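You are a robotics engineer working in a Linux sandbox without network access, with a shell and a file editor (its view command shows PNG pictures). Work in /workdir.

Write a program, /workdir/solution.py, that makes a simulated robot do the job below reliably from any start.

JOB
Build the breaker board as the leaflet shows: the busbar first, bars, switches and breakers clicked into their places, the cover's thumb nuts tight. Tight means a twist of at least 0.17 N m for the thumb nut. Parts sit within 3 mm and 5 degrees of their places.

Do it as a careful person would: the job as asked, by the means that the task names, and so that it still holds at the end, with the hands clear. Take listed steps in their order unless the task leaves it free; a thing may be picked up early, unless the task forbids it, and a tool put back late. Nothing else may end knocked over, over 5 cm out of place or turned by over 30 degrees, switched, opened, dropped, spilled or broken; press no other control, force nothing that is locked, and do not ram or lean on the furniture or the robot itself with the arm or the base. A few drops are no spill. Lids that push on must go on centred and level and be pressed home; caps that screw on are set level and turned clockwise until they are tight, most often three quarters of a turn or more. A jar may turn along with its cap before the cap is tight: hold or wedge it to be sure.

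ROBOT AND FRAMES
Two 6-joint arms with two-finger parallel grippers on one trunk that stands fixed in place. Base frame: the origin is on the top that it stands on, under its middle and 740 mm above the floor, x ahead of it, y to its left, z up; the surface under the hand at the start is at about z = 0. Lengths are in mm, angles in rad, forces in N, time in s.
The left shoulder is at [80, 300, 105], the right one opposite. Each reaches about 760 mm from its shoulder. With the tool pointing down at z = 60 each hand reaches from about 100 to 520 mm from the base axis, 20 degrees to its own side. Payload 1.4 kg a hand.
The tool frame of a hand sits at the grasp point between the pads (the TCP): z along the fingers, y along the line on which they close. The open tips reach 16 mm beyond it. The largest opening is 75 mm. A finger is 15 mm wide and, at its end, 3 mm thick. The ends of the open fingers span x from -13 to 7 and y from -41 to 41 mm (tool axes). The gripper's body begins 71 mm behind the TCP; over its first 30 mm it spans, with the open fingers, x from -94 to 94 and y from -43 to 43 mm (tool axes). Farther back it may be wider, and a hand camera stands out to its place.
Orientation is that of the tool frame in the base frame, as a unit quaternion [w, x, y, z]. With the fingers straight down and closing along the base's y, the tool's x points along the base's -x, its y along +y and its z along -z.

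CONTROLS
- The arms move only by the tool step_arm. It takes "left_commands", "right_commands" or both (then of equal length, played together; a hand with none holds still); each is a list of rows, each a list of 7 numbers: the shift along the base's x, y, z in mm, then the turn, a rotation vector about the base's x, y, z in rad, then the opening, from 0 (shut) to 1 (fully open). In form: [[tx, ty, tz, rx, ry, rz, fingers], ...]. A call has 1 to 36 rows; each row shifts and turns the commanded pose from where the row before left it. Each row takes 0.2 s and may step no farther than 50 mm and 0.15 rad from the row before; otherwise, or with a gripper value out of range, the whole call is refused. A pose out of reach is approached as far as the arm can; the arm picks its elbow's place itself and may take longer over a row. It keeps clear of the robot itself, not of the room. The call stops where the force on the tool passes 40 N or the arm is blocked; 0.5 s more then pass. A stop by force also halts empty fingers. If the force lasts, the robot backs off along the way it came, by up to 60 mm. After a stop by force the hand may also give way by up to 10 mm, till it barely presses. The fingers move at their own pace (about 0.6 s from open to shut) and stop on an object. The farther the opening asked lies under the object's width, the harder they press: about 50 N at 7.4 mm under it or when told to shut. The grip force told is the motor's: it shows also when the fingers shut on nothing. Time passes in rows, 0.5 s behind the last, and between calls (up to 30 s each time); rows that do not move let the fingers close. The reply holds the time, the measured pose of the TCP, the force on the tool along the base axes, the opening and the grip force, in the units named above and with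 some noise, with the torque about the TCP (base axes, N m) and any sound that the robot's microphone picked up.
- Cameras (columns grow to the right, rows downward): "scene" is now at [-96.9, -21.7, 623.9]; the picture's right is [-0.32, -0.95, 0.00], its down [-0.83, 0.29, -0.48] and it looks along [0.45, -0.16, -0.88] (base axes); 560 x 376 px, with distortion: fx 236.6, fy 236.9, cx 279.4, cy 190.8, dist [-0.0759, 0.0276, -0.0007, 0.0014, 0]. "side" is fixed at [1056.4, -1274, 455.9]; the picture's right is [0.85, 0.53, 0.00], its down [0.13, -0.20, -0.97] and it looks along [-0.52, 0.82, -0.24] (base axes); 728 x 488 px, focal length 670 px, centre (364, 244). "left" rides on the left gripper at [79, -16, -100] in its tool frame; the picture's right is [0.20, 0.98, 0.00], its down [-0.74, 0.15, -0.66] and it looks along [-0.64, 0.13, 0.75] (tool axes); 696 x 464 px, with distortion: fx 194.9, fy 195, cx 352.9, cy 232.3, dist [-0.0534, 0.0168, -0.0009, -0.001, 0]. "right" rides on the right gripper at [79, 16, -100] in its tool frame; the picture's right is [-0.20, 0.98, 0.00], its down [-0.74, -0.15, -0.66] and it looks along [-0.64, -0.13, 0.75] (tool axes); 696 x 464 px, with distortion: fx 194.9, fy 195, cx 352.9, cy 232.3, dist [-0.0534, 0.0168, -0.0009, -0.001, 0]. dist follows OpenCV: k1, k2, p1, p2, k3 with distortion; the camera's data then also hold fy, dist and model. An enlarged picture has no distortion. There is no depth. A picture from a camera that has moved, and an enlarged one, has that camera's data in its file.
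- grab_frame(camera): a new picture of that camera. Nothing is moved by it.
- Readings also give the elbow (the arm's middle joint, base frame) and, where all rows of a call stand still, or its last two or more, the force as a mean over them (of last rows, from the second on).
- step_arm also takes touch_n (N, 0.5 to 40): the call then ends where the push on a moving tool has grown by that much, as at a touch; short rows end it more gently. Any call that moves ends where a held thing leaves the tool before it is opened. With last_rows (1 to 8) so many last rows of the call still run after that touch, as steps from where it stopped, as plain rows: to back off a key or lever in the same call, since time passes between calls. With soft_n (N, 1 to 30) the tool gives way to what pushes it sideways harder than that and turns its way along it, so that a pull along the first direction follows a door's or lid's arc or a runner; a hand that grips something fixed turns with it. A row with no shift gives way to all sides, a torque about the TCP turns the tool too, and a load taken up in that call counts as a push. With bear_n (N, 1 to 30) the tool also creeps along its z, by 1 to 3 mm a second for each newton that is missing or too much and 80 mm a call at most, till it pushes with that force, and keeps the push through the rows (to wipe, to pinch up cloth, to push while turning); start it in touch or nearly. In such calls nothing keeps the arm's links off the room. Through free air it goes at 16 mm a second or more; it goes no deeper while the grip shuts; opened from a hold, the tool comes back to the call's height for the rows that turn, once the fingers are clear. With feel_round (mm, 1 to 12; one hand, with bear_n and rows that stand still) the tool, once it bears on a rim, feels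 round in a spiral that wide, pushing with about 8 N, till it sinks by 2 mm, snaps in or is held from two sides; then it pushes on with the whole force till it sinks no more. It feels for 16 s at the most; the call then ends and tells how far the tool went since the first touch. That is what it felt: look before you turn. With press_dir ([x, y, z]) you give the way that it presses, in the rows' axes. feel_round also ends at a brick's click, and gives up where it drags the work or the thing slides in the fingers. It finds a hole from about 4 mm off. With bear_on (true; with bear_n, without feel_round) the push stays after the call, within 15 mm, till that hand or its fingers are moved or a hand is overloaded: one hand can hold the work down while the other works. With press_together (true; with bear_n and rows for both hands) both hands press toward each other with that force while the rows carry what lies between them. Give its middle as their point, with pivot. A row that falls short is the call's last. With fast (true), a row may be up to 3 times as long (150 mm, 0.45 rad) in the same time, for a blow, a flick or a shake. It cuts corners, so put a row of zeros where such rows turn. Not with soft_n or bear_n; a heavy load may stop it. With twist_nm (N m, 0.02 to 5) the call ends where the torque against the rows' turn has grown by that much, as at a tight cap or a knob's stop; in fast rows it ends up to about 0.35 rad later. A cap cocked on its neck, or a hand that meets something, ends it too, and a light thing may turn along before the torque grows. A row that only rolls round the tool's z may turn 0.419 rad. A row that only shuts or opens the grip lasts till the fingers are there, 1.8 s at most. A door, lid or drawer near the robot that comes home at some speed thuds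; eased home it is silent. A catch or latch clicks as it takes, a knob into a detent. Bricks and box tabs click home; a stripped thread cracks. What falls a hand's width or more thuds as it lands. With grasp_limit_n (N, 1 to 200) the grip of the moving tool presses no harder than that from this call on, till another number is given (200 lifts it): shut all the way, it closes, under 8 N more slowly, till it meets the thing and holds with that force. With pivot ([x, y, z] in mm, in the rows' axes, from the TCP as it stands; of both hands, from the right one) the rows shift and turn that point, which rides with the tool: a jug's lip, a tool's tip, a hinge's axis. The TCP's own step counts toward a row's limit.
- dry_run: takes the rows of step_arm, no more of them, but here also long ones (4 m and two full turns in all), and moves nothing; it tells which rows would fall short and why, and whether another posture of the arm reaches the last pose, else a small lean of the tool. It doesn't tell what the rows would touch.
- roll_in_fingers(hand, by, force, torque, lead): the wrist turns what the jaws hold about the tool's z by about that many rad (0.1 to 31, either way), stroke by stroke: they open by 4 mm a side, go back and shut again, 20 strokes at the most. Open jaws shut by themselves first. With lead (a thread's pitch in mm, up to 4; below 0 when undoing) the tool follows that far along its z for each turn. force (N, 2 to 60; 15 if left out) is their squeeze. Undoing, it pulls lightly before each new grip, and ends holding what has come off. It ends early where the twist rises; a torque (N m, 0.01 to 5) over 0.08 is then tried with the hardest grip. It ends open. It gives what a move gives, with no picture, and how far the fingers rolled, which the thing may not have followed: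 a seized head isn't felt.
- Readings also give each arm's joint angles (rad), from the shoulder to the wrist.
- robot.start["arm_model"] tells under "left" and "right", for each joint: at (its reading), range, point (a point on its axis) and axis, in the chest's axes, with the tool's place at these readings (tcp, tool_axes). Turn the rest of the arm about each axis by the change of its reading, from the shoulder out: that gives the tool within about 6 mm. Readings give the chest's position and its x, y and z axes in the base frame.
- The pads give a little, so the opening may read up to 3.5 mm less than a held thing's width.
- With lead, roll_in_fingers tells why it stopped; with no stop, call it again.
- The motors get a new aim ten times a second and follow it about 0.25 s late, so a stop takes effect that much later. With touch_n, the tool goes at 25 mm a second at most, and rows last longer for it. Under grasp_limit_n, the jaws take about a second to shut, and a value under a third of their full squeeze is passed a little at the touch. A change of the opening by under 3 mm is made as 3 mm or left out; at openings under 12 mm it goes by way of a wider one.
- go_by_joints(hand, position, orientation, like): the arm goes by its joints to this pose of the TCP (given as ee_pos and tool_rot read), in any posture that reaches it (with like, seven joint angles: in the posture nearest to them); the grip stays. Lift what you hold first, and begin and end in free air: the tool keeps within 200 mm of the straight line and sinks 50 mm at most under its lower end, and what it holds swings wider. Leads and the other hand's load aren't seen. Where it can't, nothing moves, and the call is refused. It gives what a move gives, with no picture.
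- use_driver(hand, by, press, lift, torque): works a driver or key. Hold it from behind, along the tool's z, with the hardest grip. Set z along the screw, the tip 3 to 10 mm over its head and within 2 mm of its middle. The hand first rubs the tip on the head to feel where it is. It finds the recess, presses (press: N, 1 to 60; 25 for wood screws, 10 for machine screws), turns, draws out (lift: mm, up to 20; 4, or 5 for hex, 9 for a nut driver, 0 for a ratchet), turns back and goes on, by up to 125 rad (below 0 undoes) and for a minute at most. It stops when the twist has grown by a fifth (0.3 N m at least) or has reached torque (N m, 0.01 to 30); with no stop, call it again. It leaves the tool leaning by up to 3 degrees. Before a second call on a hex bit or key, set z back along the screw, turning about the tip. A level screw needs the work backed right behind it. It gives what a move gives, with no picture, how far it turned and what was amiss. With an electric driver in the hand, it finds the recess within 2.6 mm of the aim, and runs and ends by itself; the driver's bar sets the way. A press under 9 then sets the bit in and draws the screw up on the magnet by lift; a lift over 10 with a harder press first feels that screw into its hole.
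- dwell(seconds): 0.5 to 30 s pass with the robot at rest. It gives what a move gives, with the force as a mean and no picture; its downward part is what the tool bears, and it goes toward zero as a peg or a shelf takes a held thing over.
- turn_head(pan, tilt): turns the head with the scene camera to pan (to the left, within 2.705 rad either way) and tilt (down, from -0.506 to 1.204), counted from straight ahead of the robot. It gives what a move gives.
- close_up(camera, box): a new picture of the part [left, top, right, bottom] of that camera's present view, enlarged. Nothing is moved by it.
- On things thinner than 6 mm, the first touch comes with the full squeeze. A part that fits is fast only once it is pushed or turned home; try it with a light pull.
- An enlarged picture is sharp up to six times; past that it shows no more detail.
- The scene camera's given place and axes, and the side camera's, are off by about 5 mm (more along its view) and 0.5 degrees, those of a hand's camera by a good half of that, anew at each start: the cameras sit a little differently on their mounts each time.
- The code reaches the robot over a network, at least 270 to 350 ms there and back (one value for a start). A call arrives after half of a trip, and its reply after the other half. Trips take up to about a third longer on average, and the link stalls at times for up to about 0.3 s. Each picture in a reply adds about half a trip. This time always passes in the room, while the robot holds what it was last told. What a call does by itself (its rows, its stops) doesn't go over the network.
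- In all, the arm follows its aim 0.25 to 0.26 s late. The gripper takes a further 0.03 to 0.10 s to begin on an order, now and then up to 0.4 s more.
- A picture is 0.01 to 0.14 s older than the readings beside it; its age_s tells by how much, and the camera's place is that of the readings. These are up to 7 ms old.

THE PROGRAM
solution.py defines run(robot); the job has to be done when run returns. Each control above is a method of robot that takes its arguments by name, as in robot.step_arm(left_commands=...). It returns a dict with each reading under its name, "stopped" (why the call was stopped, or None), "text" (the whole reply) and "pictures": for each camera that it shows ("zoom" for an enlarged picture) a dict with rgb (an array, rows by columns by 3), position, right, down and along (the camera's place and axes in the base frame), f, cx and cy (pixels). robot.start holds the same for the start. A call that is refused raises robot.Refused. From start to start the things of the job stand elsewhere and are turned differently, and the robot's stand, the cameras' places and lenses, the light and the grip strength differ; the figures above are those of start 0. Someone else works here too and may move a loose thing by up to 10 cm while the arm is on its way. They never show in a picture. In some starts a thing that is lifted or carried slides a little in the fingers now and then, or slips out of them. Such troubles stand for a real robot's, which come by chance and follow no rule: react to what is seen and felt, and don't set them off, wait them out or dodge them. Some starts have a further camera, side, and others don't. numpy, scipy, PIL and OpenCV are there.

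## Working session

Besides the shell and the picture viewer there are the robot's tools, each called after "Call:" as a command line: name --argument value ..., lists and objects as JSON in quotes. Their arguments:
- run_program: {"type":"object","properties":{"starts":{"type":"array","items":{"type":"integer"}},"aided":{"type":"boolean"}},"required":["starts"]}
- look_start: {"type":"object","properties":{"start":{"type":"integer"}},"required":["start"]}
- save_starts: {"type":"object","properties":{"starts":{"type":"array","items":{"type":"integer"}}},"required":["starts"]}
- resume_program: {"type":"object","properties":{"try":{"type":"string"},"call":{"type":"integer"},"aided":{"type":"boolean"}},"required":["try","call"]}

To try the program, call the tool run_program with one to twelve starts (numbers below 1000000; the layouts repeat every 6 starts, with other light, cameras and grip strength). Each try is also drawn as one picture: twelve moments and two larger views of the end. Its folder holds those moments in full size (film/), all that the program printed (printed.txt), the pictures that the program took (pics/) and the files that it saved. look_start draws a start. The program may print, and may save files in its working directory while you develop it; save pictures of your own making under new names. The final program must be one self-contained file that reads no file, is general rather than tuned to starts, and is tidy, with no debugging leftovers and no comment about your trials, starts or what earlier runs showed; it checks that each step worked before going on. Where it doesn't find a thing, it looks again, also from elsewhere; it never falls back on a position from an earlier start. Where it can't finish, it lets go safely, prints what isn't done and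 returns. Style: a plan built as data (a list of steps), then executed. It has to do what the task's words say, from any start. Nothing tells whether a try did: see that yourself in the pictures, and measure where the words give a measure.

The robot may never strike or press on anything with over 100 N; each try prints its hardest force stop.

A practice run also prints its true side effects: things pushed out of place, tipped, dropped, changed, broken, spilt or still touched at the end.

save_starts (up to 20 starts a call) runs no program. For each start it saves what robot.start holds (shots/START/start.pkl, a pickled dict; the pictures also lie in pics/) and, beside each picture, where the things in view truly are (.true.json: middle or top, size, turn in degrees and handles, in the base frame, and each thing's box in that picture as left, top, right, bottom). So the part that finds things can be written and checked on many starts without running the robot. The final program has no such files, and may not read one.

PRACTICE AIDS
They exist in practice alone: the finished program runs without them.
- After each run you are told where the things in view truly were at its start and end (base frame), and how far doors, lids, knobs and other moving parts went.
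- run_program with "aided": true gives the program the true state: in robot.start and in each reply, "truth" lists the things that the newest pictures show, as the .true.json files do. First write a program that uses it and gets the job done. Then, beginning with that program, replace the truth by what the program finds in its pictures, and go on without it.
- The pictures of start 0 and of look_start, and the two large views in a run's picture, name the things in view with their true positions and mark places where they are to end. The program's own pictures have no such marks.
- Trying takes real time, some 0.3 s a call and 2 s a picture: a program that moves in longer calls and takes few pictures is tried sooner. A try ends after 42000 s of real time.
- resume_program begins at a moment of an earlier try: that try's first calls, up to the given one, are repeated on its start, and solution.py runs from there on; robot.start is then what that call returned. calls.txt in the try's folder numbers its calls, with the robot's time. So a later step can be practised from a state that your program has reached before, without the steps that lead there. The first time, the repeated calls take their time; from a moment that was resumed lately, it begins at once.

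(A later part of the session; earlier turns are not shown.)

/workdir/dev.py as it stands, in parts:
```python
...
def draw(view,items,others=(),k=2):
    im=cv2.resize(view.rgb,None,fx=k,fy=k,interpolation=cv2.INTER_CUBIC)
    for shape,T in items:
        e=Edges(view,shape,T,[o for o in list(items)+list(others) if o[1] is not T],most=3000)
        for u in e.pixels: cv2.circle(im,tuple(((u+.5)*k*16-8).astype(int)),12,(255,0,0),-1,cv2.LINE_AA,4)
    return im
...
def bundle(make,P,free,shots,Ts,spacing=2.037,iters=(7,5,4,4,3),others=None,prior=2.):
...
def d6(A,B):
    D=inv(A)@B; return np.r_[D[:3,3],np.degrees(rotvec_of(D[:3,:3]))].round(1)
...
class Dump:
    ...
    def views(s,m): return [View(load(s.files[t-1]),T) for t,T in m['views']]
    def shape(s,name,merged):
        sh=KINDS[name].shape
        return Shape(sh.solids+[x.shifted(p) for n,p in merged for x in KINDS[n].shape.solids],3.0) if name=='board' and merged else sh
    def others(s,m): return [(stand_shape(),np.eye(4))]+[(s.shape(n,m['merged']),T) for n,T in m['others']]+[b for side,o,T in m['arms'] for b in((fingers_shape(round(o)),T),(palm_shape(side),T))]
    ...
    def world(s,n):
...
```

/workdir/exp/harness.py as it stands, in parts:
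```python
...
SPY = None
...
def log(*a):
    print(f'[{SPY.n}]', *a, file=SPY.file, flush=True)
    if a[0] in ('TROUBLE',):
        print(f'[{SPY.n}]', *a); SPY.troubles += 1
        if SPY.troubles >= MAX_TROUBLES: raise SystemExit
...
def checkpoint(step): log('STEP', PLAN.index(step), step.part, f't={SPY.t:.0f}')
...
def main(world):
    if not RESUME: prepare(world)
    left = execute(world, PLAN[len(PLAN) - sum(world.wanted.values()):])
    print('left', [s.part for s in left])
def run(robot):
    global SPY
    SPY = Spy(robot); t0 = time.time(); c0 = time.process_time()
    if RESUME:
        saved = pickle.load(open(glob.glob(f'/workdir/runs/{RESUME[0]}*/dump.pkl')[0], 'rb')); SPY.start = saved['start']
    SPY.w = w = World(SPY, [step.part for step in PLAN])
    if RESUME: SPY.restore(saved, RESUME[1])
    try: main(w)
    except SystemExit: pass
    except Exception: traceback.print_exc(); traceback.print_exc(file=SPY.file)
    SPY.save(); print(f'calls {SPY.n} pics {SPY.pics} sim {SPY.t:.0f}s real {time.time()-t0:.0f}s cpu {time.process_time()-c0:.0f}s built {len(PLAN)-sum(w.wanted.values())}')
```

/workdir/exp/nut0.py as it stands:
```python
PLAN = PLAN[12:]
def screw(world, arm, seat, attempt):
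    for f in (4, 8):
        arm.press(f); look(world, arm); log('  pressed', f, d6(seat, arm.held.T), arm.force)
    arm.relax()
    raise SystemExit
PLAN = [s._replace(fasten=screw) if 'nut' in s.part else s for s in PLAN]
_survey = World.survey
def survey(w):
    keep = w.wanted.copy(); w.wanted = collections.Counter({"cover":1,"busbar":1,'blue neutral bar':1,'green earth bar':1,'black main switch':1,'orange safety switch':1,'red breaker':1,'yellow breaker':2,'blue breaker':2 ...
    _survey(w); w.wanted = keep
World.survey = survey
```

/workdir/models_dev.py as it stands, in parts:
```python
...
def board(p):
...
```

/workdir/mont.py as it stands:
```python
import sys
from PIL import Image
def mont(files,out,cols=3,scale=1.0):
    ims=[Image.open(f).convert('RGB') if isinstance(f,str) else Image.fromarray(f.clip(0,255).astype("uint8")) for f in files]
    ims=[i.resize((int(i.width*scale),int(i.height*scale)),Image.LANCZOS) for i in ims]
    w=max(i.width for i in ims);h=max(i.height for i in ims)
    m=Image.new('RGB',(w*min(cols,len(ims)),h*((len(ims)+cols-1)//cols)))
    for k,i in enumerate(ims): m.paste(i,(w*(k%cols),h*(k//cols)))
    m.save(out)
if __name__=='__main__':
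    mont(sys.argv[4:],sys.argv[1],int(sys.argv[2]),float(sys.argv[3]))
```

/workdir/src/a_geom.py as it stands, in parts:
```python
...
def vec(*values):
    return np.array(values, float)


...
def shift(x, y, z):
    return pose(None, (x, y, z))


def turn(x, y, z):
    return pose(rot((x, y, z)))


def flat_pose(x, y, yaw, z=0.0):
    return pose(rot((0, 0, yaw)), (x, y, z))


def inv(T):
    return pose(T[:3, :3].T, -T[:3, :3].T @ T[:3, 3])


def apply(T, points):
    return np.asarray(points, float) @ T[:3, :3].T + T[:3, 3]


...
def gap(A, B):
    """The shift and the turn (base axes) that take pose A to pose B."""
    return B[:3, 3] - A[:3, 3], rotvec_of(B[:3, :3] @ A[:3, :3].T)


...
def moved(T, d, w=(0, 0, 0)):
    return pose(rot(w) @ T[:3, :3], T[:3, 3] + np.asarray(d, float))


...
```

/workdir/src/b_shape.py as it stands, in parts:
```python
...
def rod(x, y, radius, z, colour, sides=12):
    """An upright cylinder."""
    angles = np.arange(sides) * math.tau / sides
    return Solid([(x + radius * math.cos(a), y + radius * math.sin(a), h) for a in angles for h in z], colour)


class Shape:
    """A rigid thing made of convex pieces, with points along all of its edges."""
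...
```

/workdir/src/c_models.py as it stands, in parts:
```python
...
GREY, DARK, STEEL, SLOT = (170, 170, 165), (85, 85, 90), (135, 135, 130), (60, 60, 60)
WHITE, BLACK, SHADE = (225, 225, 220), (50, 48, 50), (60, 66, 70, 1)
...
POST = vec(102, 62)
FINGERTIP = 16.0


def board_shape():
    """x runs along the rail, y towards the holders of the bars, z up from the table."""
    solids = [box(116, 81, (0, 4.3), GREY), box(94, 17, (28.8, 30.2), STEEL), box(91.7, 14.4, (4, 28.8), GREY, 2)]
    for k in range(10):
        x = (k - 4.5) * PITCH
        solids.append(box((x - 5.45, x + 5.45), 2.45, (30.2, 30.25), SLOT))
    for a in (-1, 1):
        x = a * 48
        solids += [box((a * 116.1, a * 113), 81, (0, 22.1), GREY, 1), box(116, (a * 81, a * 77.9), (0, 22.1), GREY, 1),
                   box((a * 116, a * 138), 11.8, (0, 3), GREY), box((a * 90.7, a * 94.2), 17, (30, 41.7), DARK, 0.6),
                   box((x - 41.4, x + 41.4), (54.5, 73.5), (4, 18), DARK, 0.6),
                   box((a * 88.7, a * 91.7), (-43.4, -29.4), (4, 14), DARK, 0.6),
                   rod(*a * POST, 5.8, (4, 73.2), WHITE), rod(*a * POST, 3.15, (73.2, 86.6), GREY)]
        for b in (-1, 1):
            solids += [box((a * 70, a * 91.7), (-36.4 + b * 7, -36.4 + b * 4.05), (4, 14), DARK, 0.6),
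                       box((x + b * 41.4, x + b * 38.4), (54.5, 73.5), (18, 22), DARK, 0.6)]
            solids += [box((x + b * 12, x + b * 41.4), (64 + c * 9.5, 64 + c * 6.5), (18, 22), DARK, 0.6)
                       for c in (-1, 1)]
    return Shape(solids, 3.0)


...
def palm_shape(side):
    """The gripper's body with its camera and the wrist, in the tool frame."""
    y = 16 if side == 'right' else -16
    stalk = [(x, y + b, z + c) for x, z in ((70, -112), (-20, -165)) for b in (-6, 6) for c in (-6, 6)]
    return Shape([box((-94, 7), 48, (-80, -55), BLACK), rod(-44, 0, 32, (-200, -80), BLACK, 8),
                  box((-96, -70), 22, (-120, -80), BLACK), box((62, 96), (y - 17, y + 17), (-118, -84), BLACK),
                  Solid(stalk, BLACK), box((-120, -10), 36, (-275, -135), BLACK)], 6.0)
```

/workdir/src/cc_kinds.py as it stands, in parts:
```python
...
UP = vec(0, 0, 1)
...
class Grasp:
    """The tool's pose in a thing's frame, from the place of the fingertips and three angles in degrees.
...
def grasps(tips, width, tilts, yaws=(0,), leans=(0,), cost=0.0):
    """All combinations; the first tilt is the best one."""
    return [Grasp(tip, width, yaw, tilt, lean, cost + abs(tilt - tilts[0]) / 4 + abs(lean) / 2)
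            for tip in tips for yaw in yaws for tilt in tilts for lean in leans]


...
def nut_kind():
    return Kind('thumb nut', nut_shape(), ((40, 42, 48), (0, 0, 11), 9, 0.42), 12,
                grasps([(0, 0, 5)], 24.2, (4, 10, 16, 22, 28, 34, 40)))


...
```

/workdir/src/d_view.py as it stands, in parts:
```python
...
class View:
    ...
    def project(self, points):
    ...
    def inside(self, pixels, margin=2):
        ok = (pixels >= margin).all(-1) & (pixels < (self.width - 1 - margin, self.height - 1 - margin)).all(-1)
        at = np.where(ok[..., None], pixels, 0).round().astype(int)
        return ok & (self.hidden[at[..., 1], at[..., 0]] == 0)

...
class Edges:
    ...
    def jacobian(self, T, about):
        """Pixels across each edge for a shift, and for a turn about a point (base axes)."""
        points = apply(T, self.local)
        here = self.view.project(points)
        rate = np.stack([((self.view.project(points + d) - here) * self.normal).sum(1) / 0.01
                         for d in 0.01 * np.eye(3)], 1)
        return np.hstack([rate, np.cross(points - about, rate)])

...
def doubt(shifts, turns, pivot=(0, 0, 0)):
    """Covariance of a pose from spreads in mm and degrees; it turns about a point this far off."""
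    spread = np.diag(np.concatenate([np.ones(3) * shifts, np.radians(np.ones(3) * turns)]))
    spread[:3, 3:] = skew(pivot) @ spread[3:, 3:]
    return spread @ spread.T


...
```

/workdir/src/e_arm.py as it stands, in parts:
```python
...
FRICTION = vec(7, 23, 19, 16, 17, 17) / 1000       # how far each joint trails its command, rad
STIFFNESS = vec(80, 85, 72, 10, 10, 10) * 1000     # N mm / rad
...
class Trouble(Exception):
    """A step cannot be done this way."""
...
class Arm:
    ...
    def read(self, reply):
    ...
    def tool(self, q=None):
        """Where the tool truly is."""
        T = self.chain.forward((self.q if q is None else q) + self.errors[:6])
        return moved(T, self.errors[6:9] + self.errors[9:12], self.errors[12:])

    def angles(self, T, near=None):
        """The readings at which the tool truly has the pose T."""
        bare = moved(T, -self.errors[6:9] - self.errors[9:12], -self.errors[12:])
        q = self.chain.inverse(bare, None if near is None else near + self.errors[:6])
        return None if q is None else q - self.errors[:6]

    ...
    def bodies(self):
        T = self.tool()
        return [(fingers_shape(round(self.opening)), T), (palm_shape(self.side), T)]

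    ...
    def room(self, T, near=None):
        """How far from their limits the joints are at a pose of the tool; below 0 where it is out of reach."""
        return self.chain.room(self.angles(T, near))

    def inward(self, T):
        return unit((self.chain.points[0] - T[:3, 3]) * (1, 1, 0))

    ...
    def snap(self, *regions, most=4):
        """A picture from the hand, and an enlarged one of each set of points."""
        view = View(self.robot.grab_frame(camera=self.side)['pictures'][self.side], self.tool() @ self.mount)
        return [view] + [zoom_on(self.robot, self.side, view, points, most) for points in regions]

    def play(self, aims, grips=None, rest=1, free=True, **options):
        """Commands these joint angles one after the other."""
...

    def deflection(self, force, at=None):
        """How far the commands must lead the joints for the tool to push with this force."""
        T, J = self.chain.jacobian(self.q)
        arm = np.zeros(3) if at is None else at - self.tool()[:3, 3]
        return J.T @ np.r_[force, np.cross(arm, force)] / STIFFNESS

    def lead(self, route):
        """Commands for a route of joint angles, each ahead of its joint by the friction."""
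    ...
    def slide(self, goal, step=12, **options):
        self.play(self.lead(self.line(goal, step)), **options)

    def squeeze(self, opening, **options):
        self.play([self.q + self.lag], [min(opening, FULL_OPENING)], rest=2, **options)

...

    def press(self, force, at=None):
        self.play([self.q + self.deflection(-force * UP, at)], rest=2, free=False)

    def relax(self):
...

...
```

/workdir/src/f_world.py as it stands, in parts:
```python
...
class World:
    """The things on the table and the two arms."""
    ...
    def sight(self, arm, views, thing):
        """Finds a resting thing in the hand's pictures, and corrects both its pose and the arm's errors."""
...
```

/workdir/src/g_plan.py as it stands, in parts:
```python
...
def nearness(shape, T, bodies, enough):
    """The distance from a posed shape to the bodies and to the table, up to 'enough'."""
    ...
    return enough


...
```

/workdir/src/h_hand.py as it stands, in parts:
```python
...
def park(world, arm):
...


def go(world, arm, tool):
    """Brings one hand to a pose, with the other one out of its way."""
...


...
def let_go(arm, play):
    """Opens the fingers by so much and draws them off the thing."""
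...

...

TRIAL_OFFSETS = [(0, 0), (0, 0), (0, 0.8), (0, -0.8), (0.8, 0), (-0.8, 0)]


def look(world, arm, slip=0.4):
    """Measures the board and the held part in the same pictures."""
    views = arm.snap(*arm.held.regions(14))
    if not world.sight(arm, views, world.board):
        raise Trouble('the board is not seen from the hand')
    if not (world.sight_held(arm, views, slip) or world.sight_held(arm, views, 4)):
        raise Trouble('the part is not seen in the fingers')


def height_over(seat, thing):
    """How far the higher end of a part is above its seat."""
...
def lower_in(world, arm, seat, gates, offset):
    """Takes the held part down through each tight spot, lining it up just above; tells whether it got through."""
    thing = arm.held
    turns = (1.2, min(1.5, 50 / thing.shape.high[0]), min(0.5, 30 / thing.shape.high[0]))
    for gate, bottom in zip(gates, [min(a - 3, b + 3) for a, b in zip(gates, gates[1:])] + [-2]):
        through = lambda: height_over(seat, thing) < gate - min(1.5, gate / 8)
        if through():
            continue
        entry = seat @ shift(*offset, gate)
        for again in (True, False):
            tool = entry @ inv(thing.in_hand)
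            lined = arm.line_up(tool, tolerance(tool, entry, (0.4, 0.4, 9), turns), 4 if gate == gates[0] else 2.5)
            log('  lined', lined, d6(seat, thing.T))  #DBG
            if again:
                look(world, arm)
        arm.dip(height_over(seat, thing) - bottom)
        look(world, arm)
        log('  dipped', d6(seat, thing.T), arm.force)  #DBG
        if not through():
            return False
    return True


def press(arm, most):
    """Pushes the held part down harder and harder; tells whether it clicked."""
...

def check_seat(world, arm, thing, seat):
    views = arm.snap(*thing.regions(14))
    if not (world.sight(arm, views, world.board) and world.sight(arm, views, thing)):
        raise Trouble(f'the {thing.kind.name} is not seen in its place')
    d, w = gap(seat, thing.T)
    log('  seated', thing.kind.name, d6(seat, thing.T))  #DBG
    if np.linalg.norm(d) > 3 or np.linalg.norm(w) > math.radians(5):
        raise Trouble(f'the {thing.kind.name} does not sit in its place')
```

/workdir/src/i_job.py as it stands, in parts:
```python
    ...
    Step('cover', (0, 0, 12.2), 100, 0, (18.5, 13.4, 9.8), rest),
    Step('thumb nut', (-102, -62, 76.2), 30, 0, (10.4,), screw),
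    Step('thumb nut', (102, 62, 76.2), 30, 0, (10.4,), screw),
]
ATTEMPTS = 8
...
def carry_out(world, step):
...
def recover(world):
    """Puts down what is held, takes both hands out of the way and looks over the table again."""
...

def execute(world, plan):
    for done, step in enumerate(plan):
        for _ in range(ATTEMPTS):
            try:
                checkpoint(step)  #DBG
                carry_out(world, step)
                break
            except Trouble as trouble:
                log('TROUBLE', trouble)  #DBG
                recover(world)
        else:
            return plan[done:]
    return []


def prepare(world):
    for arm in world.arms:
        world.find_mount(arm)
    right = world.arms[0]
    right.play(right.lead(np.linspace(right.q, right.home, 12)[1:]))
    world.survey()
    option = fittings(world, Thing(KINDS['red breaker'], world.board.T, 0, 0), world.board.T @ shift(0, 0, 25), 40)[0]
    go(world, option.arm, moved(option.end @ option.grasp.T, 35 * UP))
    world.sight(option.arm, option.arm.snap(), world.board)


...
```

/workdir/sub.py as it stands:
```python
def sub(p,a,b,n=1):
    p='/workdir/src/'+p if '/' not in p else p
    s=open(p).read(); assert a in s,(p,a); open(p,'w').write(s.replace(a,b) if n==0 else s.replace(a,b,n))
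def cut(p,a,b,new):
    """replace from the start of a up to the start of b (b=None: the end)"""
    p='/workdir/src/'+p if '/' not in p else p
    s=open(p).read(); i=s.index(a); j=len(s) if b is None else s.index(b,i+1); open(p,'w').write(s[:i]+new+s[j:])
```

View /workdir/pics/t.png

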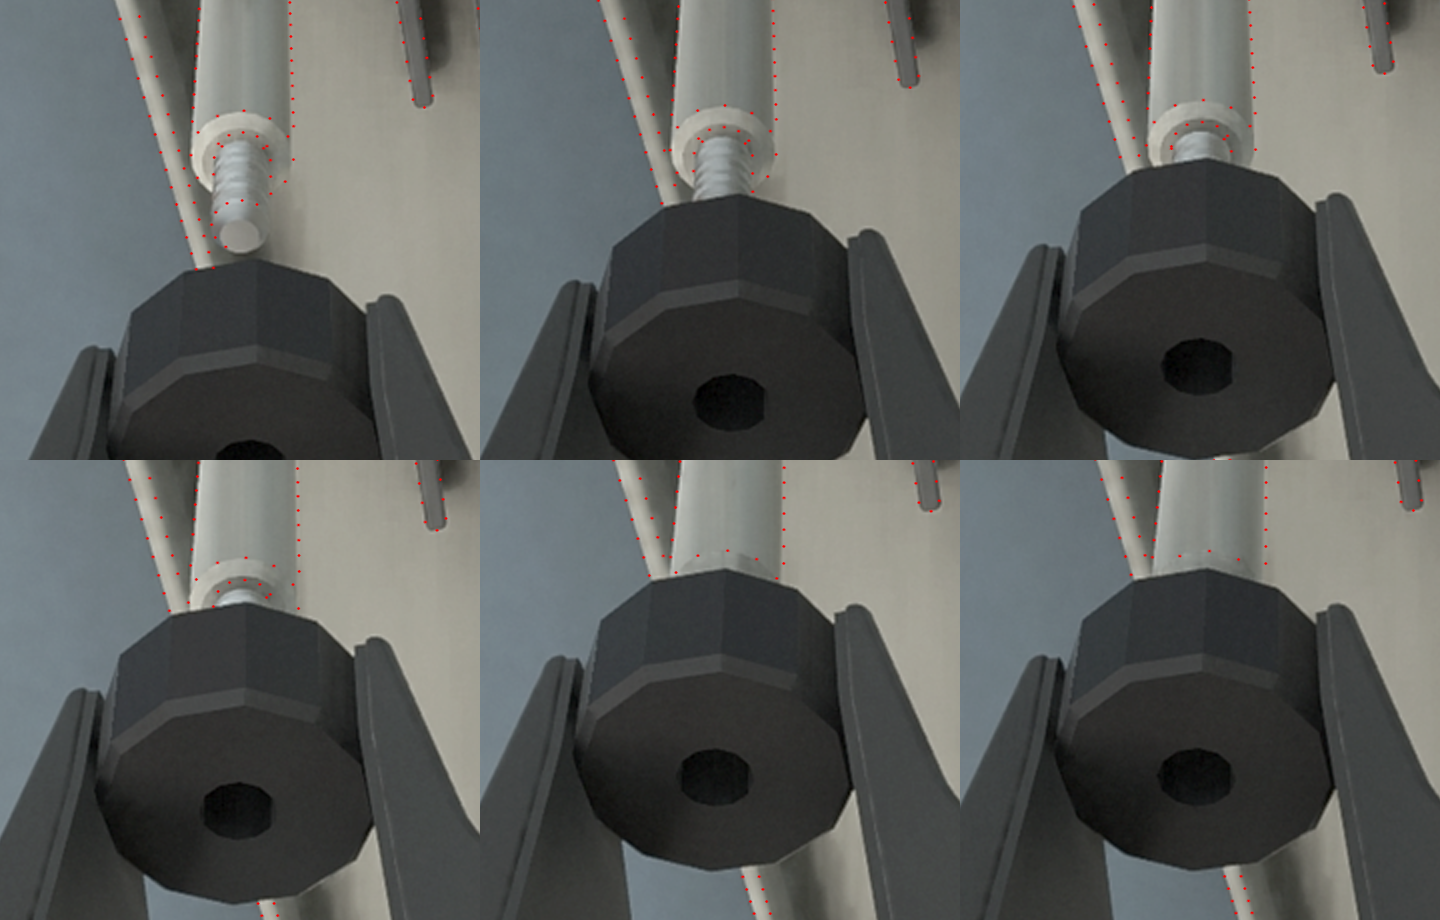

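```bash
cd /workdir && cat > t.py <<'E'
exec(open('/workdir/dev.py').read())
import sys
base=[s for s in board_shape().solids if s.span is not None]
def make(P):
    out=list(base)
    for a in (-1,1):
        x,y=a*P['x'],a*P['y']
        out+=[rod(x,y,P['r'],(4,P['z']),WHITE,16),rod(x,y,P['rs'],(P['z'],P['zs']),GREY,16)]
    return out
P=dict(x=102,y=62,r=5.8,z=74,rs=3.1,zs=87.3)
shots=[];Ts=[];oth=[]
for run,step in (('024',1),('017',3),('018',3)):
    D=Dump(run); ms=[m for m in D.matches if m['name']=='board' and m['fit'] and not m['merged']]
    ms=ms[:4]+ms[-1:] if run=='024' else ms[::step]
    print(run,[m['n'] for m in ms])
    for m in ms[:8]:
        shots.append(D.views(m));Ts.append(m['fit'][0]);oth.append(D.others(m))
P,Ts2=bundle(make,P,['x','y','r','z','rs','zs'],shots,Ts,2.037,iters=(5,4,3,3),others=oth)
for T0,T in zip(Ts,Ts2): print(d6(T0,T))
ims=[]
for i in range(len(shots)):
  for v in shots[i]:
    for a in (-1,1):
        p=apply(Ts2[i],(a*102,a*62,78)); c=v.project(p); far=np.linalg.norm(p-v.T[:3,3])
        if v.inside(c[None],30)[0] and v.focal[0]/far>1.2 and len(ims)<18:
            k=9/(v.focal[0]/far); im=draw(v,[(Shape(make(P),1.),Ts2[i])],oth[i],k); c=(c*k).astype(int)
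            ims.append(cv2.copyMakeBorder(im,130,130,130,130,0)[c[1]:c[1]+260,c[0]:c[0]+260])
mont(ims,'/workdir/pics/t.png',6)
E
timeout 560 python3 t.py
```

```text
024 [18, 32, 35, 38, 88]
017 [31, 59]
018 [18, 54, 90, 114, 137, 162, 177, 195, 217]
x=102.06(0.03) y=62.03(0.04) r=5.62(0.02) z=73.03(0.08) rs=3.07(0.03) zs=87.30(2.00)
scores [0.57 0.66 0.63 0.6  0.62 0.7  0.67 0.59 0.69 0.6  0.58 0.62 0.6  0.62 0.61]
[-0.  -0.   0.1  0.1  0.1 -0. ]
[-0. -0.  0.  0.  0. -0.]
[-0.  0. -0.  0.  0. -0.]
[-0.  0.  0. -0.  0. -0.]
[ 0.2  0.  -0.1  0.  -0.1 -0. ]
[-0.  0.  0.  0.  0.  0.]
[ 0.  0. -0.  0.  0.  0.]
[ 0.   0.   0.  -0.1  0.   0. ]
[ 0.1  0.  -0.  -0.   0.   0. ]
[ 0.1 -0.  -0.  -0.  -0.   0. ]
[ 0.2 -0.1 -0.1 -0.  -0.1  0.1]
[ 0.1 -0.  -0.  -0.  -0.  -0. ]
[ 0.2 -0.  -0.  -0.  -0.1  0. ]
[ 0.1 -0.1 -0.  -0.  -0.   0. ]
[ 0.1  0.   0.   0.  -0.1  0. ]
```

View /workdir/pics/t.png

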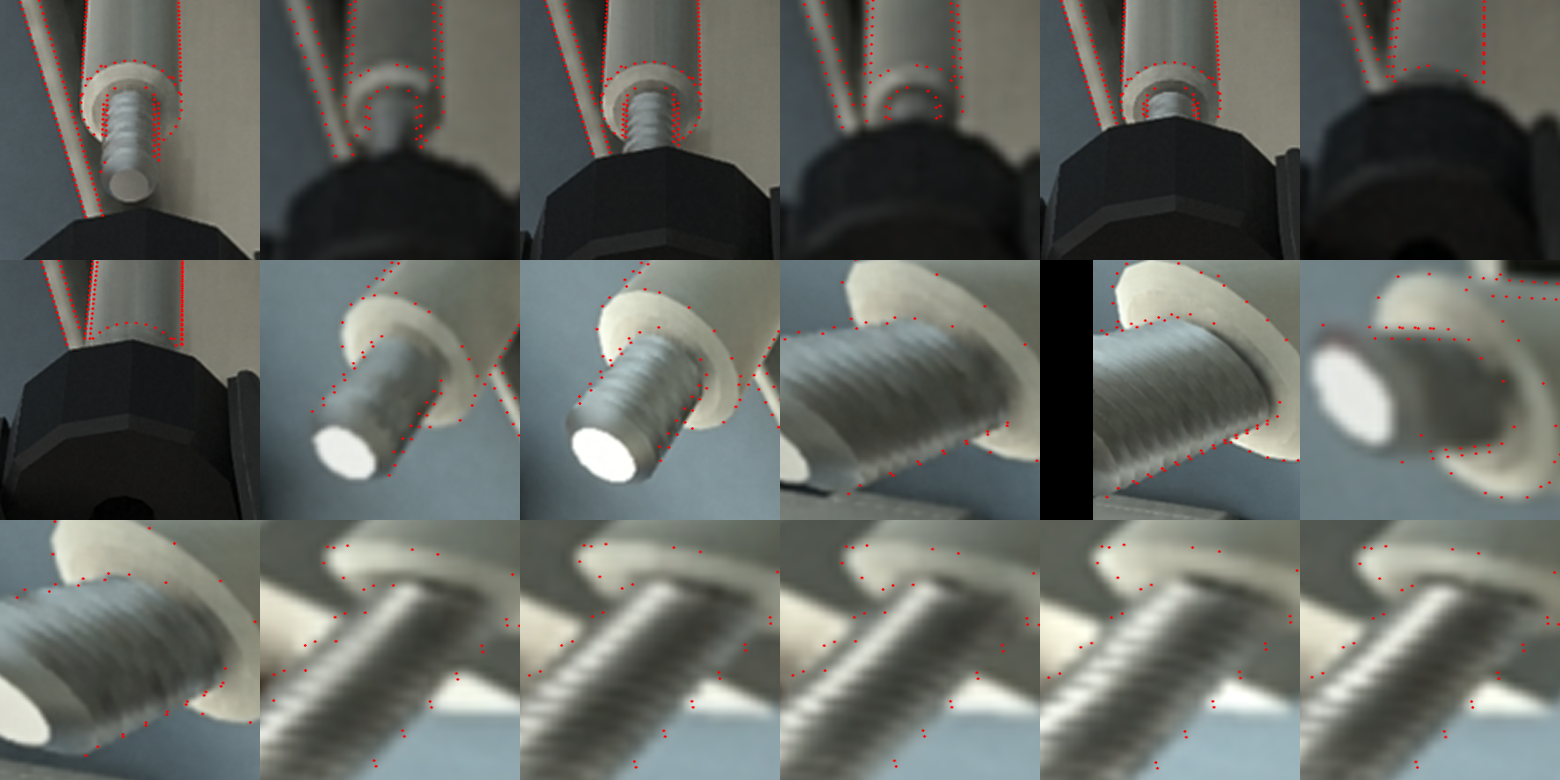

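```bash
cd /workdir && python3 - <<'E'
from sub import *
sub('c_models.py',"rod(*a * POST, 5.8, (4, 73.2), WHITE), rod(*a * POST, 3.15, (73.2, 86.6), GREY)]","rod(*a * POST, 5.7, (4, 73), WHITE), rod(*a * POST, 3.1, (73, 87), GREY)]")
E
cat > exp/nut2.py <<'E'
PLAN = PLAN[12:]
RESUME=('024',88)
def sweep(world, arm, seat, tilt):
    hold = Grasp((0, 0, 7), 24, 0, tilt, 0, 0).T
    out = -arm.inward(seat); frame = flat_pose(*seat[:2, 3], math.atan2(out[1], out[0]), seat[2, 3])
    halves = []
    for way in (1, -1):
        route, q = [], None
        for k in range(17):
            q = arm.angles(frame @ turn(0, 0, way * 0.1 * k) @ hold, q)
            if arm.chain.room(q) < 0.08: break
            route.append(q)
        halves.append(route)
    return halves[0][:0:-1] + halves[1]
def main(world):
    arm = world.arms[0]; seat = world.board.T @ shift(-102, -62, 76.2); nut = arm.held
    for tilt in (0, 10, 20, 30, 40):
        log('sweep', tilt, len(sweep(world, arm, seat, tilt)), len(sweep(world, arm, world.board.T @ shift(102, 62, 76.2), tilt)))
    route = sweep(world, arm, seat, 0)
    arm.relax(); arm.held = None
    arm.squeeze(35)
    k = int(np.argmin([np.abs(q - arm.q).max() for q in route]))
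    for stroke in range(12):
        arm.play(arm.lead(route[k::-1]))
        log('  back', np.round(1000 * (arm.q - route[0])), arm.tool()[:3, 3] - seat[:3, 3], arm.force)
        if stroke % 4 == 0:
            world.sight(arm, arm.snap(), world.board)
        arm.squeeze(21.5)
        log('  grip', arm.opening, SPY.calls[-1][3]['right_finger_force'], arm.force)
        aims = arm.lead(route[1:])
        for part in (aims[:16], aims[16:]):
            arm.play(part, free=False)
            log('  fwd', np.round(1000 * arm.lag), arm.tool()[:3, 3] - seat[:3, 3], arm.force, np.round(arm.torque * 100), arm.opening)
        arm.squeeze(35)
        k = len(route) - 1
E
./mk exp/nut2.py
```

```text
(no output)
```

Call:
resume_program --try "024_start24" --call 88 --aided true

```text
start 24: the program ran to its end; ended at 381 s after 65 calls; force stops 0; side effects: sb nut0 is still touched; picture: runs/026_start24/film.png
truly, at the start (base frame, mm): comb busbar middle [437.0, -408.0, 10.0], turned -21.0 degrees; breaker board cover middle [661.0, -305.0, 41.0], turned -43.0 degrees; blue neutral bar middle [491.0, -336.0, 10.0], turned -57.0 degrees; green earth bar middle [594.0, -419.0, 10.0], turned -34.0 degrees; black main switch middle [326.0, 147.0, 37.0], turned -11.0 degrees; orange safety switch middle [213.0, -238.0, 37.0], turned -66.0 degrees; red breaker middle [219.0, -54.0, 37.0], turned -54.0 degrees; yellow breaker middle [360.0, 1.0, 37.0], turned -58.0 degrees; yellow breaker middle [123.0, 44.0, 37.0], turned -71.0 degrees; blue breaker middle [126.0, -107.0, 37.0], turned -72.0 degrees; blue breaker middle [220.0, 194.0, 37.0], turned -43.0 degrees; green breaker middle [335.0, 50.0, 37.0], turned -49.0 degrees; thumb nut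 middle [300.0, -280.0, 9.0], turned -62.0 degrees; thumb nut middle [367.0, -284.0, 9.0], turned -48.0 degrees; torch middle [297.0, 410.0, 22.0], turned -25.0 degrees; leaflet middle [639.0, 34.0, 133.0], turned -44.0 degrees
truly, at the end (base frame, mm): comb busbar middle [437.0, -408.0, 10.0], turned -21.0 degrees; breaker board cover middle [661.0, -305.0, 41.0], turned -43.0 degrees; blue neutral bar middle [491.0, -336.0, 10.0], turned -57.0 degrees; green earth bar middle [594.0, -419.0, 10.0], turned -34.0 degrees; black main switch middle [326.0, 147.0, 37.0], turned -11.0 degrees; orange safety switch middle [213.0, -238.0, 37.0], turned -66.0 degrees; red breaker middle [219.0, -54.0, 37.0], turned -54.0 degrees; yellow breaker middle [360.0, 1.0, 37.0], turned -58.0 degrees; yellow breaker middle [123.0, 44.0, 37.0], turned -71.0 degrees; blue breaker middle [126.0, -107.0, 37.0], turned -72.0 degrees; blue breaker middle [220.0, 194.0, 37.0], turned -43.0 degrees; green breaker middle [335.0, 50.0, 37.0], turned -49.0 degrees; thumb nut middle [294.0, -127.0, 86.0], turned -120.0 degrees; thumb nut middle [367.0, -284.0, 9.0], turned -48.0 degrees; torch middle [297.0, 410.0, 22.0], turned -25.0 degrees; leaflet middle [639.0, 34.0, 133.0], turned -44.0 degrees
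calls 153 pics 3 sim 380s real 261s cpu 1s built 0
```

```bash
cd /workdir && grep -v -E "truth (comb|breaker|blue|green|black|orange|red|yellow|torch|leaflet)" runs/026_start24/log.txt | tail -120
```

```text
[88] sweep 0 33 0
[88] sweep 10 33 0
[88] sweep 20 33 21
[88] sweep 30 33 25
[88] sweep 40 32 27
[89]       truth thumb nut [294.0, -127.0, 90.0] -120.0 {'tilt': 0, 'foot_top_z': [81.0, 99.0]}
[89]       truth thumb nut [367.0, -284.0, 9.0] -48.0 {'tilt': 0, 'foot_top_z': [0.0, 18.0]}
[91]   back [  2.  11. -15.  11.  -9.  11.] [-1.   1.7 23.6] [2.5 1.3 1.5]
[92]    match board [(0.63, 252)] [-2.6 -1.4 -0.1  0.4  0.6 -0.3]
[93]   grip 24.2 23.6 [1.9 0.5 0.7]
[94]       truth thumb nut [294.0, -127.0, 90.0] 148.0 {'tilt': 0, 'foot_top_z': [81.0, 99.0]}
[94]   fwd [-2.  6. -1. -3. 21. 28.] [ 1.4 -1.  23.3] [-1.1 -1.8 -0.2] [33.  9.  5.] 23.8
[95]       truth thumb nut [294.0, -127.0, 90.0] 56.0 {'tilt': 0, 'foot_top_z': [81.0, 99.0]}
[95]   fwd [ -1. -21.  16. -10.  11.  30.] [ 1.4 -2.5 22.5] [ 1.  -0.5  1.1] [5. 2. 3.] 23.8
[97]   back [ 2.  7. -5.  0. -9. 11.] [ 0.   1.7 21.9] [2.9 0.8 0.6]
[98]   grip 23.8 23.7 [1.7 0.7 0.8]
[99]       truth thumb nut [294.0, -127.0, 90.0] -35.0 {'tilt': 0, 'foot_top_z': [81.0, 99.0]}
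[99]   fwd [-2. -6.  7. -7. 23. 31.] [ 1.9 -0.8 21.8] [-2.  -2.2  1.4] [28.  5.  6.] 23.8
[100]       truth thumb nut [294.0, -127.0, 89.0] -127.0 {'tilt': 0, 'foot_top_z': [80.0, 98.0]}
[100]   fwd [  6. -31.  20. -12.  19.  41.] [ 2.  -2.9 21. ] [ 2.3 -0.1  0.5] [7. 4. 5.] 23.8
[101]       truth thumb nut [294.0, -127.0, 89.0] -128.0 {'tilt': 0, 'foot_top_z': [80.0, 98.0]}
[102]   back [  0.  16. -16.  13.  12.   9.] [ 2.7 -1.3 23.3] [1.2 1.2 0.8]
[103]   grip 23.8 20.2 [1.5 1.1 0.7]
[104]       truth thumb nut [294.0, -127.0, 89.0] 141.0 {'tilt': 0, 'foot_top_z': [80.0, 98.0]}
[104]   fwd [ -0.  11. -11.  -6.  -2.  28.] [-1.8 -2.5 22.8] [-1.6 -3.3  1. ] [ 9. -1.  6.] 23.8
[105]       truth thumb nut [294.0, -127.0, 89.0] 50.0 {'tilt': 0, 'foot_top_z': [80.0, 98.0]}
[105]   fwd [  1. -31.  20. -15.   7.  34.] [-0.7  0.9 22. ] [ 0.  -0.5 -0.7] [ 35. -15.   3.] 23.8
[106]       truth thumb nut [294.0, -127.0, 89.0] 49.0 {'tilt': 0, 'foot_top_z': [80.0, 98.0]}
[107]   back [-1.  1. -7.  7.  8.  9.] [ 1.9 -1.6 25.1] [1.9 0.8 0.4]
[108]   grip 23.8 19.6 [1.3 0.8 0.6]
[109]       truth thumb nut [294.0, -127.0, 89.0] -41.0 {'tilt': 0, 'foot_top_z': [79.0, 98.0]}
[109]   fwd [ -2.  18. -13.  -3.  -6.  26.] [-1.6 -2.3 24.2] [-2.  -2.5 -0.3] [15. -3.  4.] 23.8
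[110]       truth thumb nut [294.0, -127.0, 88.0] -132.0 {'tilt': 0, 'foot_top_z': [79.0, 97.0]}
[110]   fwd [ -3. -22.  18. -13.   1.  30.] [-0.9  1.  23.6] [0.6 0.6 0. ] [ 32. -26.   6.] 23.8
[112]   back [-1.  1. -4.  6.  5.  7.] [ 1.1 -1.6 24.1] [ 1.6  1.5 -0.4]
[113]    match board [(0.62, 255)] [-0.5 -0.5  1.2  0.4  0.2 -0.4]
[114]   grip 23.8 23.4 [ 1.5  1.4 -0.2]
[115]       truth thumb nut [294.0, -127.0, 88.0] 138.0 {'tilt': 0, 'foot_top_z': [79.0, 97.0]}
[115]   fwd [ -3.  18. -16.   3.  -4.  29.] [-1.1 -1.9 23.1] [-1.6 -2.2  0.9] [14. 29.  4.] 23.8
[116]       truth thumb nut [294.0, -127.0, 88.0] 47.0 {'tilt': 0, 'foot_top_z': [79.0, 97.0]}
[116]   fwd [ -3. -18.  11.  -6.  -0.  27.] [-0.6  0.7 22.5] [ 0.2 -1.6 -0.2] [26.  1.  6.] 23.8
[117]       truth thumb nut [294.0, -127.0, 88.0] 46.0 {'tilt': 0, 'foot_top_z': [79.0, 97.0]}
[118]   back [ 0. -4.  5.  0.  5.  2.] [ 0.9 -1.9 23.1] [1.5 0.6 1. ]
[119]   grip 23.8 23.5 [1.7 1.8 0.9]
[120]       truth thumb nut [294.0, -127.0, 88.0] -44.0 {'tilt': 0, 'foot_top_z': [78.0, 97.0]}
[120]   fwd [ -2.  24. -22.   8.  -4.  31.] [-1.1 -2.1 23.3] [-2.5 -2.6 -0.5] [26. 11.  6.] 23.8
[121]       truth thumb nut [294.0, -127.0, 87.0] -135.0 {'tilt': 0, 'foot_top_z': [78.0, 96.0]}
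[121]   fwd [ -2. -17.   9.  -5.  -2.  27.] [-0.6  0.2 22.2] [ 0.8 -0.5  0.3] [26. -5.  5.] 23.8
[123]   back [-3.  0. -4.  6.  6. -1.] [ 2.3 -2.1 24.3] [2.1 0.6 0.2]
[124]   grip 23.8 24.1 [2.4 1.1 1. ]
[125]       truth thumb nut [294.0, -127.0, 87.0] 135.0 {'tilt': 0, 'foot_top_z': [78.0, 96.0]}
[125]   fwd [ -3.  29. -25.   8.  -4.  29.] [-1.9 -2.5 24.1] [-1.3 -1.8 -0.5] [22.  8.  6.] 23.8
[126]       truth thumb nut [294.0, -127.0, 87.0] 44.0 {'tilt': 0, 'foot_top_z': [78.0, 96.0]}
[126]   fwd [ -8. -17.  15. -10.  -6.  28.] [-0.9  1.  23.5] [ 1.3 -2.1 -0.1] [ 29. -20.   4.] 23.8
[128]   back [-0.  0. -4.  4.  6.  7.] [ 1.9 -1.4 24.2] [2.6 0.7 0.5]
[129]   grip 23.8 23.9 [1.9 1.4 0.5]
[130]       truth thumb nut [294.0, -127.0, 86.0] -47.0 {'tilt': 0, 'foot_top_z': [77.0, 96.0]}
[130]   fwd [ -3.  31. -29.  15.  -6.  26.] [-1.3 -2.4 23.5] [-0.9 -1.4  0.1] [ 8. 19.  6.] 23.8
[131]       truth thumb nut [294.0, -127.0, 86.0] -121.0 {'tilt': 0, 'foot_top_z': [77.0, 95.0]}
[131]   fwd [-18. -15.  11.   1. -14.  62.] [-2.   2.3 22.6] [1.8 1.4 0.6] [-6. -4. 51.] 24.2
[132]       truth thumb nut [294.0, -127.0, 86.0] -120.0 {'tilt': 0, 'foot_top_z': [77.0, 95.0]}
[133]   back [-7. -3. -1.  7.  8.  2.] [ 2.4 -4.  24.6] [2.2 1.  0.7]
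[134]    match board [(0.62, 264)] [-0.9 -0.5  0.2  0.3  0.2 -0.3]
[135]   grip 24.2 23.6 [2.5 1.5 1. ]
[136]    ! step_arm stopped in row 17 (right hand): the held thing left the tool; the commanded pose is now the measured one ['stopped in row 17 (right hand): the held thing left the tool; the commanded pose is now the measured one']
[136]   fwd [0. 0. 0. 0. 0. 0.] [ 3.   1.  25.7] [-1.9 -1.3  0.1] [ 3. -7.  5.] 23.8
[137]   fwd [ -5. -17.  23. -10. -16.  70.] [ 0.8 -1.3 24.9] [0.8 0.7 2.9] [-11.  -3.  46.] 23.8
[139]   back [-3.  4. -2.  2.  5.  4.] [ 2.4 -1.8 22.6] [ 2.1  1.8 -0.5]
[140]   grip 24.2 23.6 [1.4 1.  0.4]
[141]    ! step_arm stopped in row 17 (right hand): the held thing left the tool; the commanded pose is now the measured one ['stopped in row 17 (right hand): the held thing left the tool; the commanded pose is now the measured one']
[141]   fwd [0. 0. 0. 0. 0. 0.] [ 9.8  5.7 23. ] [ 0.4 -0.7 -0.6] [-1.  1. 10.] 20.3
[142]   fwd [ 12. -19.  24.  48. -67.  27.] [21.9 -5.7 23.1] [ 5.3 -2.3  1.3] [ 1. -2.  7.] 19.9
[144]   back [ 75. -70.  80. -68.  55.  75.] [-11.    5.4  24.1] [1.4 1.2 0.1]
[145]   grip 21.8 0.3 [1.8 1.9 0.7]
[146]   fwd [-20.  52. -32.  93.  45.  17.] [ 5.6 19.6 26.4] [-0.5  3.2 -0.5] [ 6.  0. 11.] 21.8
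[147]   fwd [  8.   4.   3. 104.  -1.  21.] [23.4  9.  27.6] [ 6.   1.5 -0.8] [ 5. -8.  5.] 21.4
[149]   back [  69. -241.  217. -151.   41.   39.] [-21.1  -5.8  31.8] [2.  2.7 1.3]
[150]   grip 21.8 0.2 [1.6 2.6 1.8]
[151]   fwd [ 19.  87. -39.  37.  83.  38.] [-3.3  5.9 36.2] [-1.1  3.1  9.2] [  0. -16.   3.] 21.1
[152]   fwd [ 55.  88. -66. 117.  63.  63.] [11.5 -1.3 35.8] [4.4 1.9 5.8] [-6.  0.  9.] 21.4
```

```bash
cd /workdir
python3 - <<'E'
from sub import *
sub('e_arm.py','''    def deflection(self, force, at=None):
        """How far the commands must lead the joints for the tool to push with this force."""
        T, J = self.chain.jacobian(self.q)
        arm = np.zeros(3) if at is None else at - self.tool()[:3, 3]
        return J.T @ np.r_[force, np.cross(arm, force)] / STIFFNESS
''','''    def deflection(self, force=(0, 0, 0), torque=(0, 0, 0)):
        """How far the commands must lead the joints for the tool to exert this force (N) and torque (N m)."""
        return self.chain.jacobian(self.q)[1].T @ np.r_[force, 1000 * np.asarray(torque)] / STIFFNESS
''')
sub('e_arm.py','''    def press(self, force, at=None):
        self.play([self.q + self.deflection(-force * UP, at)], rest=2, free=False)
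''','''    def press(self, force):
        self.play([self.q + self.deflection(force=-force * UP)], rest=2, free=False)

    def twist(self, torque):
        """Twists clockwise about the upright; returns the torque that it meets."""
        lead = self.deflection(torque=-torque * UP)
        self.play([self.q + lead + FRICTION * np.clip(lead / 0.01, -1, 1)], rest=3, free=False)
        return self.torque[2]
''')
cut('h_hand.py','def screw','def check_seat','''def stroke(world, arm, nut, seat, tilt):
    """The joint angles along the longest clockwise turn of the hand round a nut."""
    out = -arm.inward(seat)
    frame = flat_pose(*seat[:2, 3], math.atan2(out[1], out[0]), seat[2, 3])
    hold, others = Grasp((0, 0, 7), NUT_WIDTH, 0, tilt, 0, 0).T, world.bodies(nut)
    halves = [], []
    for way, route in zip((1, -1), halves):
        for angle in np.arange(17) * 0.1 * way:
            tool = frame @ turn(0, 0, angle) @ hold
            q = arm.angles(tool, route[-1] if route else None)
            if arm.chain.room(q) < 0.1 or nearness(palm_shape(arm.side), tool, others, 15) < 15:
                break
            route.append(q)
    return halves[0][:0:-1] + halves[1]


def screw(world, arm, seat, attempt):
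    """Runs the nut down, stroke by stroke, with a grip so light that it slips before the thread can suffer."""
    nut = arm.held
    press(arm, 10)
    strokes = [stroke(world, arm, nut, seat, tilt) for tilt in (0, 10, 20, 30)]
    route = next(s for s in strokes if len(s) >= max(map(len, strokes)) - 2)
    if len(route) < 5:
        raise Trouble('there is no room to turn the nut')
    arm.held, turned = None, 0.0
    nut.T = seat @ shift(0, 0, 3)
    place = lambda: int(np.argmin([np.abs(q - arm.q).max() for q in route]))
    while turned < 7 * math.tau:
        arm.squeeze(NUT_WIDTH + 12)
        arm.play(arm.lead(route[place()::-1]))
        if np.abs(arm.q - route[0]).max() > 0.05:
            raise Trouble('the hand is caught at the nut')
        if turned == 0:
            sight_board(world, arm, arm.snap())
        arm.squeeze(NUT_WIDTH - 3)
        log('  grip', arm.opening, arm.tool()[:3, 3] - seat[:3, 3])  #DBG
        if arm.opening < NUT_WIDTH - 2:
            raise Trouble('the nut is not on its stud')
        arm.play(arm.lead(route[1:]), free=False, twist_nm=0.25)
        turned += 0.1 * max(place(), 3)
        log('  turned', round(turned, 1), arm.force, np.round(100 * arm.torque), arm.tool()[:3, 3] - seat[:3, 3])  #DBG
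        if (arm.stopped or arm.torque[2] > 0.2) and min(arm.twist(NUT_TWIST) for _ in range(2)) > 0.6 * NUT_TWIST:
            log('  tight', np.round(100 * arm.torque))  #DBG
            arm.relax()
            return True
    raise Trouble('the nut does not get tight')


def range_error(arm, seat, gate):
    """A small part's distance from the camera is unsure; resting on its gate shows how far off that puts it."""
    eye, part = apply(inv(seat), [(arm.tool() @ arm.mount)[:3, 3], arm.held.T[:3, 3]])
    return np.clip((part - eye)[:2] * (part[2] - gate) / (part - eye)[2], -2, 2)


def install(world, arm, step, seat):
    thing = arm.held
    over = lambda aside, height: seat @ shift(aside, 0, height) @ inv(thing.in_hand)
    go(world, arm, over(2 * step.aside, step.rise))
    look(world, arm, 1.5)
    arm.slide(over(step.aside, step.gates[0] + 7), 6)
    arm.heard, aim = '', vec(step.aside / 15, 0)
    for attempt, offset in enumerate(TRIAL_OFFSETS):
        look(world, arm)
        if not lower_in(world, arm, seat, step.gates, aim + offset):
            if thing.shape.radius < 25:
                aim = range_error(arm, seat, step.gates[0])
        elif step.fasten(world, arm, seat, attempt):
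            thing.T, thing.cov = seat, doubt(1.2, (0.5, 0.5, 0.5 if thing.kind.folds < 3 else 12))
            let_go(arm, 7)
            return
        arm.slide(moved(arm.tool(), 5 * UP))
    raise Trouble(f'the {thing.kind.name} does not go in')


''')
sub('h_hand.py','''TRIAL_OFFSETS = [(0, 0), (0, 0), (0, 0.8), (0, -0.8), (0.8, 0), (-0.8, 0)]
''','''TRIAL_OFFSETS = [(0, 0), (0, 0), (0, 0.9), (0, -0.9), (0.9, 0), (-0.9, 0),
                 (1.1, 1.1), (-1.1, -1.1), (1.1, -1.1), (-1.1, 1.1)]
NUT_TWIST = 0.45


def sight_board(world, arm, views):
    """Measures where the hand is, by the board and by the cover if that is on."""
    for thing in world.fixed:
        if thing.kind.name == 'cover':
            world.sight(arm, views[:1], thing)
    if not world.sight(arm, views, world.board):
        raise Trouble('the board is not seen from the hand')
''')
sub('h_hand.py','''    if not world.sight(arm, views, world.board):
        raise Trouble('the board is not seen from the hand')
    if not (world.sight_held''','''    sight_board(world, arm, views)
    if not (world.sight_held''')
sub('h_hand.py','''    if not (world.sight(arm, views, world.board) and world.sight(arm, views, thing)):
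        raise Trouble(f'the {thing.kind.name} is not seen in its place')
    d, w = gap(seat, thing.T)
''','''    sight_board(world, arm, views)
    if not world.sight(arm, views, thing):
        raise Trouble(f'the {thing.kind.name} is not seen in its place')
    d, w = gap(seat, thing.T)
    w = w[:2] if thing.kind.folds > 2 else w
''')
sub('c_models.py',"FINGERTIP = 16.0","FINGERTIP = 16.0\nNUT_WIDTH = 24.2")
sub('cc_kinds.py',"grasps([(0, 0, 5)], 24.2,","grasps([(0, 0, 6)], NUT_WIDTH,")
sub('i_job.py',"(-102, -62, 76.2), 30, 0, (10.4,)","(-102, -62, 76.5), 30, 0, (11.5,)")
sub('i_job.py',"(102, 62, 76.2), 30, 0, (10.4,)","(102, 62, 76.5), 30, 0, (11.5,)")
sub('h_hand.py',"through = lambda: height_over(seat, thing) < gate - min(1.5, gate / 8)","through = lambda: height_over(seat, thing) < gate - (3.5 if thing.shape.radius < 25 else min(1.5, gate / 8))")
cut('i_job.py','def execute','def prepare','''def execute(world, plan):
    """Does the steps in their order; returns those that are left undone, and why."""
    for done, step in enumerate(plan):
        for attempt in range(ATTEMPTS):
            try:
                if attempt:
                    recover(world)
                checkpoint(step)  #DBG
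                carry_out(world, step)
                break
            except (Trouble, world.robot.Refused) as trouble:
                log('TROUBLE', trouble)  #DBG
                reason = trouble
        else:
            return plan[done:], reason
    return [], None


''')
cut('i_job.py','def run',None,'''def run(robot):
    world = World(robot, [step.part for step in PLAN])
    prepare(world)
    execute(world, PLAN)
    for arm in world.arms:
        park(world, arm)
''')
sub('/workdir/exp/harness.py',"left = execute(world, PLAN[len(PLAN) - sum(world.wanted.values()):])","left, why = execute(world, PLAN[len(PLAN) - sum(world.wanted.values()):])\n    for arm in world.arms: park(world, arm)")
E
sed -i '/^def screw/,/^PLAN = \[s/d' exp/nut0.py; cat exp/nut0.py; ./mk exp/nut0.py
```

```text
PLAN = PLAN[12:]
_survey = World.survey
def survey(w):
    keep = w.wanted.copy(); w.wanted = collections.Counter({"cover":1,"busbar":1,'blue neutral bar':1,'green earth bar':1,'black main switch':1,'orange safety switch':1,'red breaker':1,'yellow breaker':2,'blue breaker':2,'green breaker':1}) + keep
    _survey(w); w.wanted = keep
World.survey = survey
```

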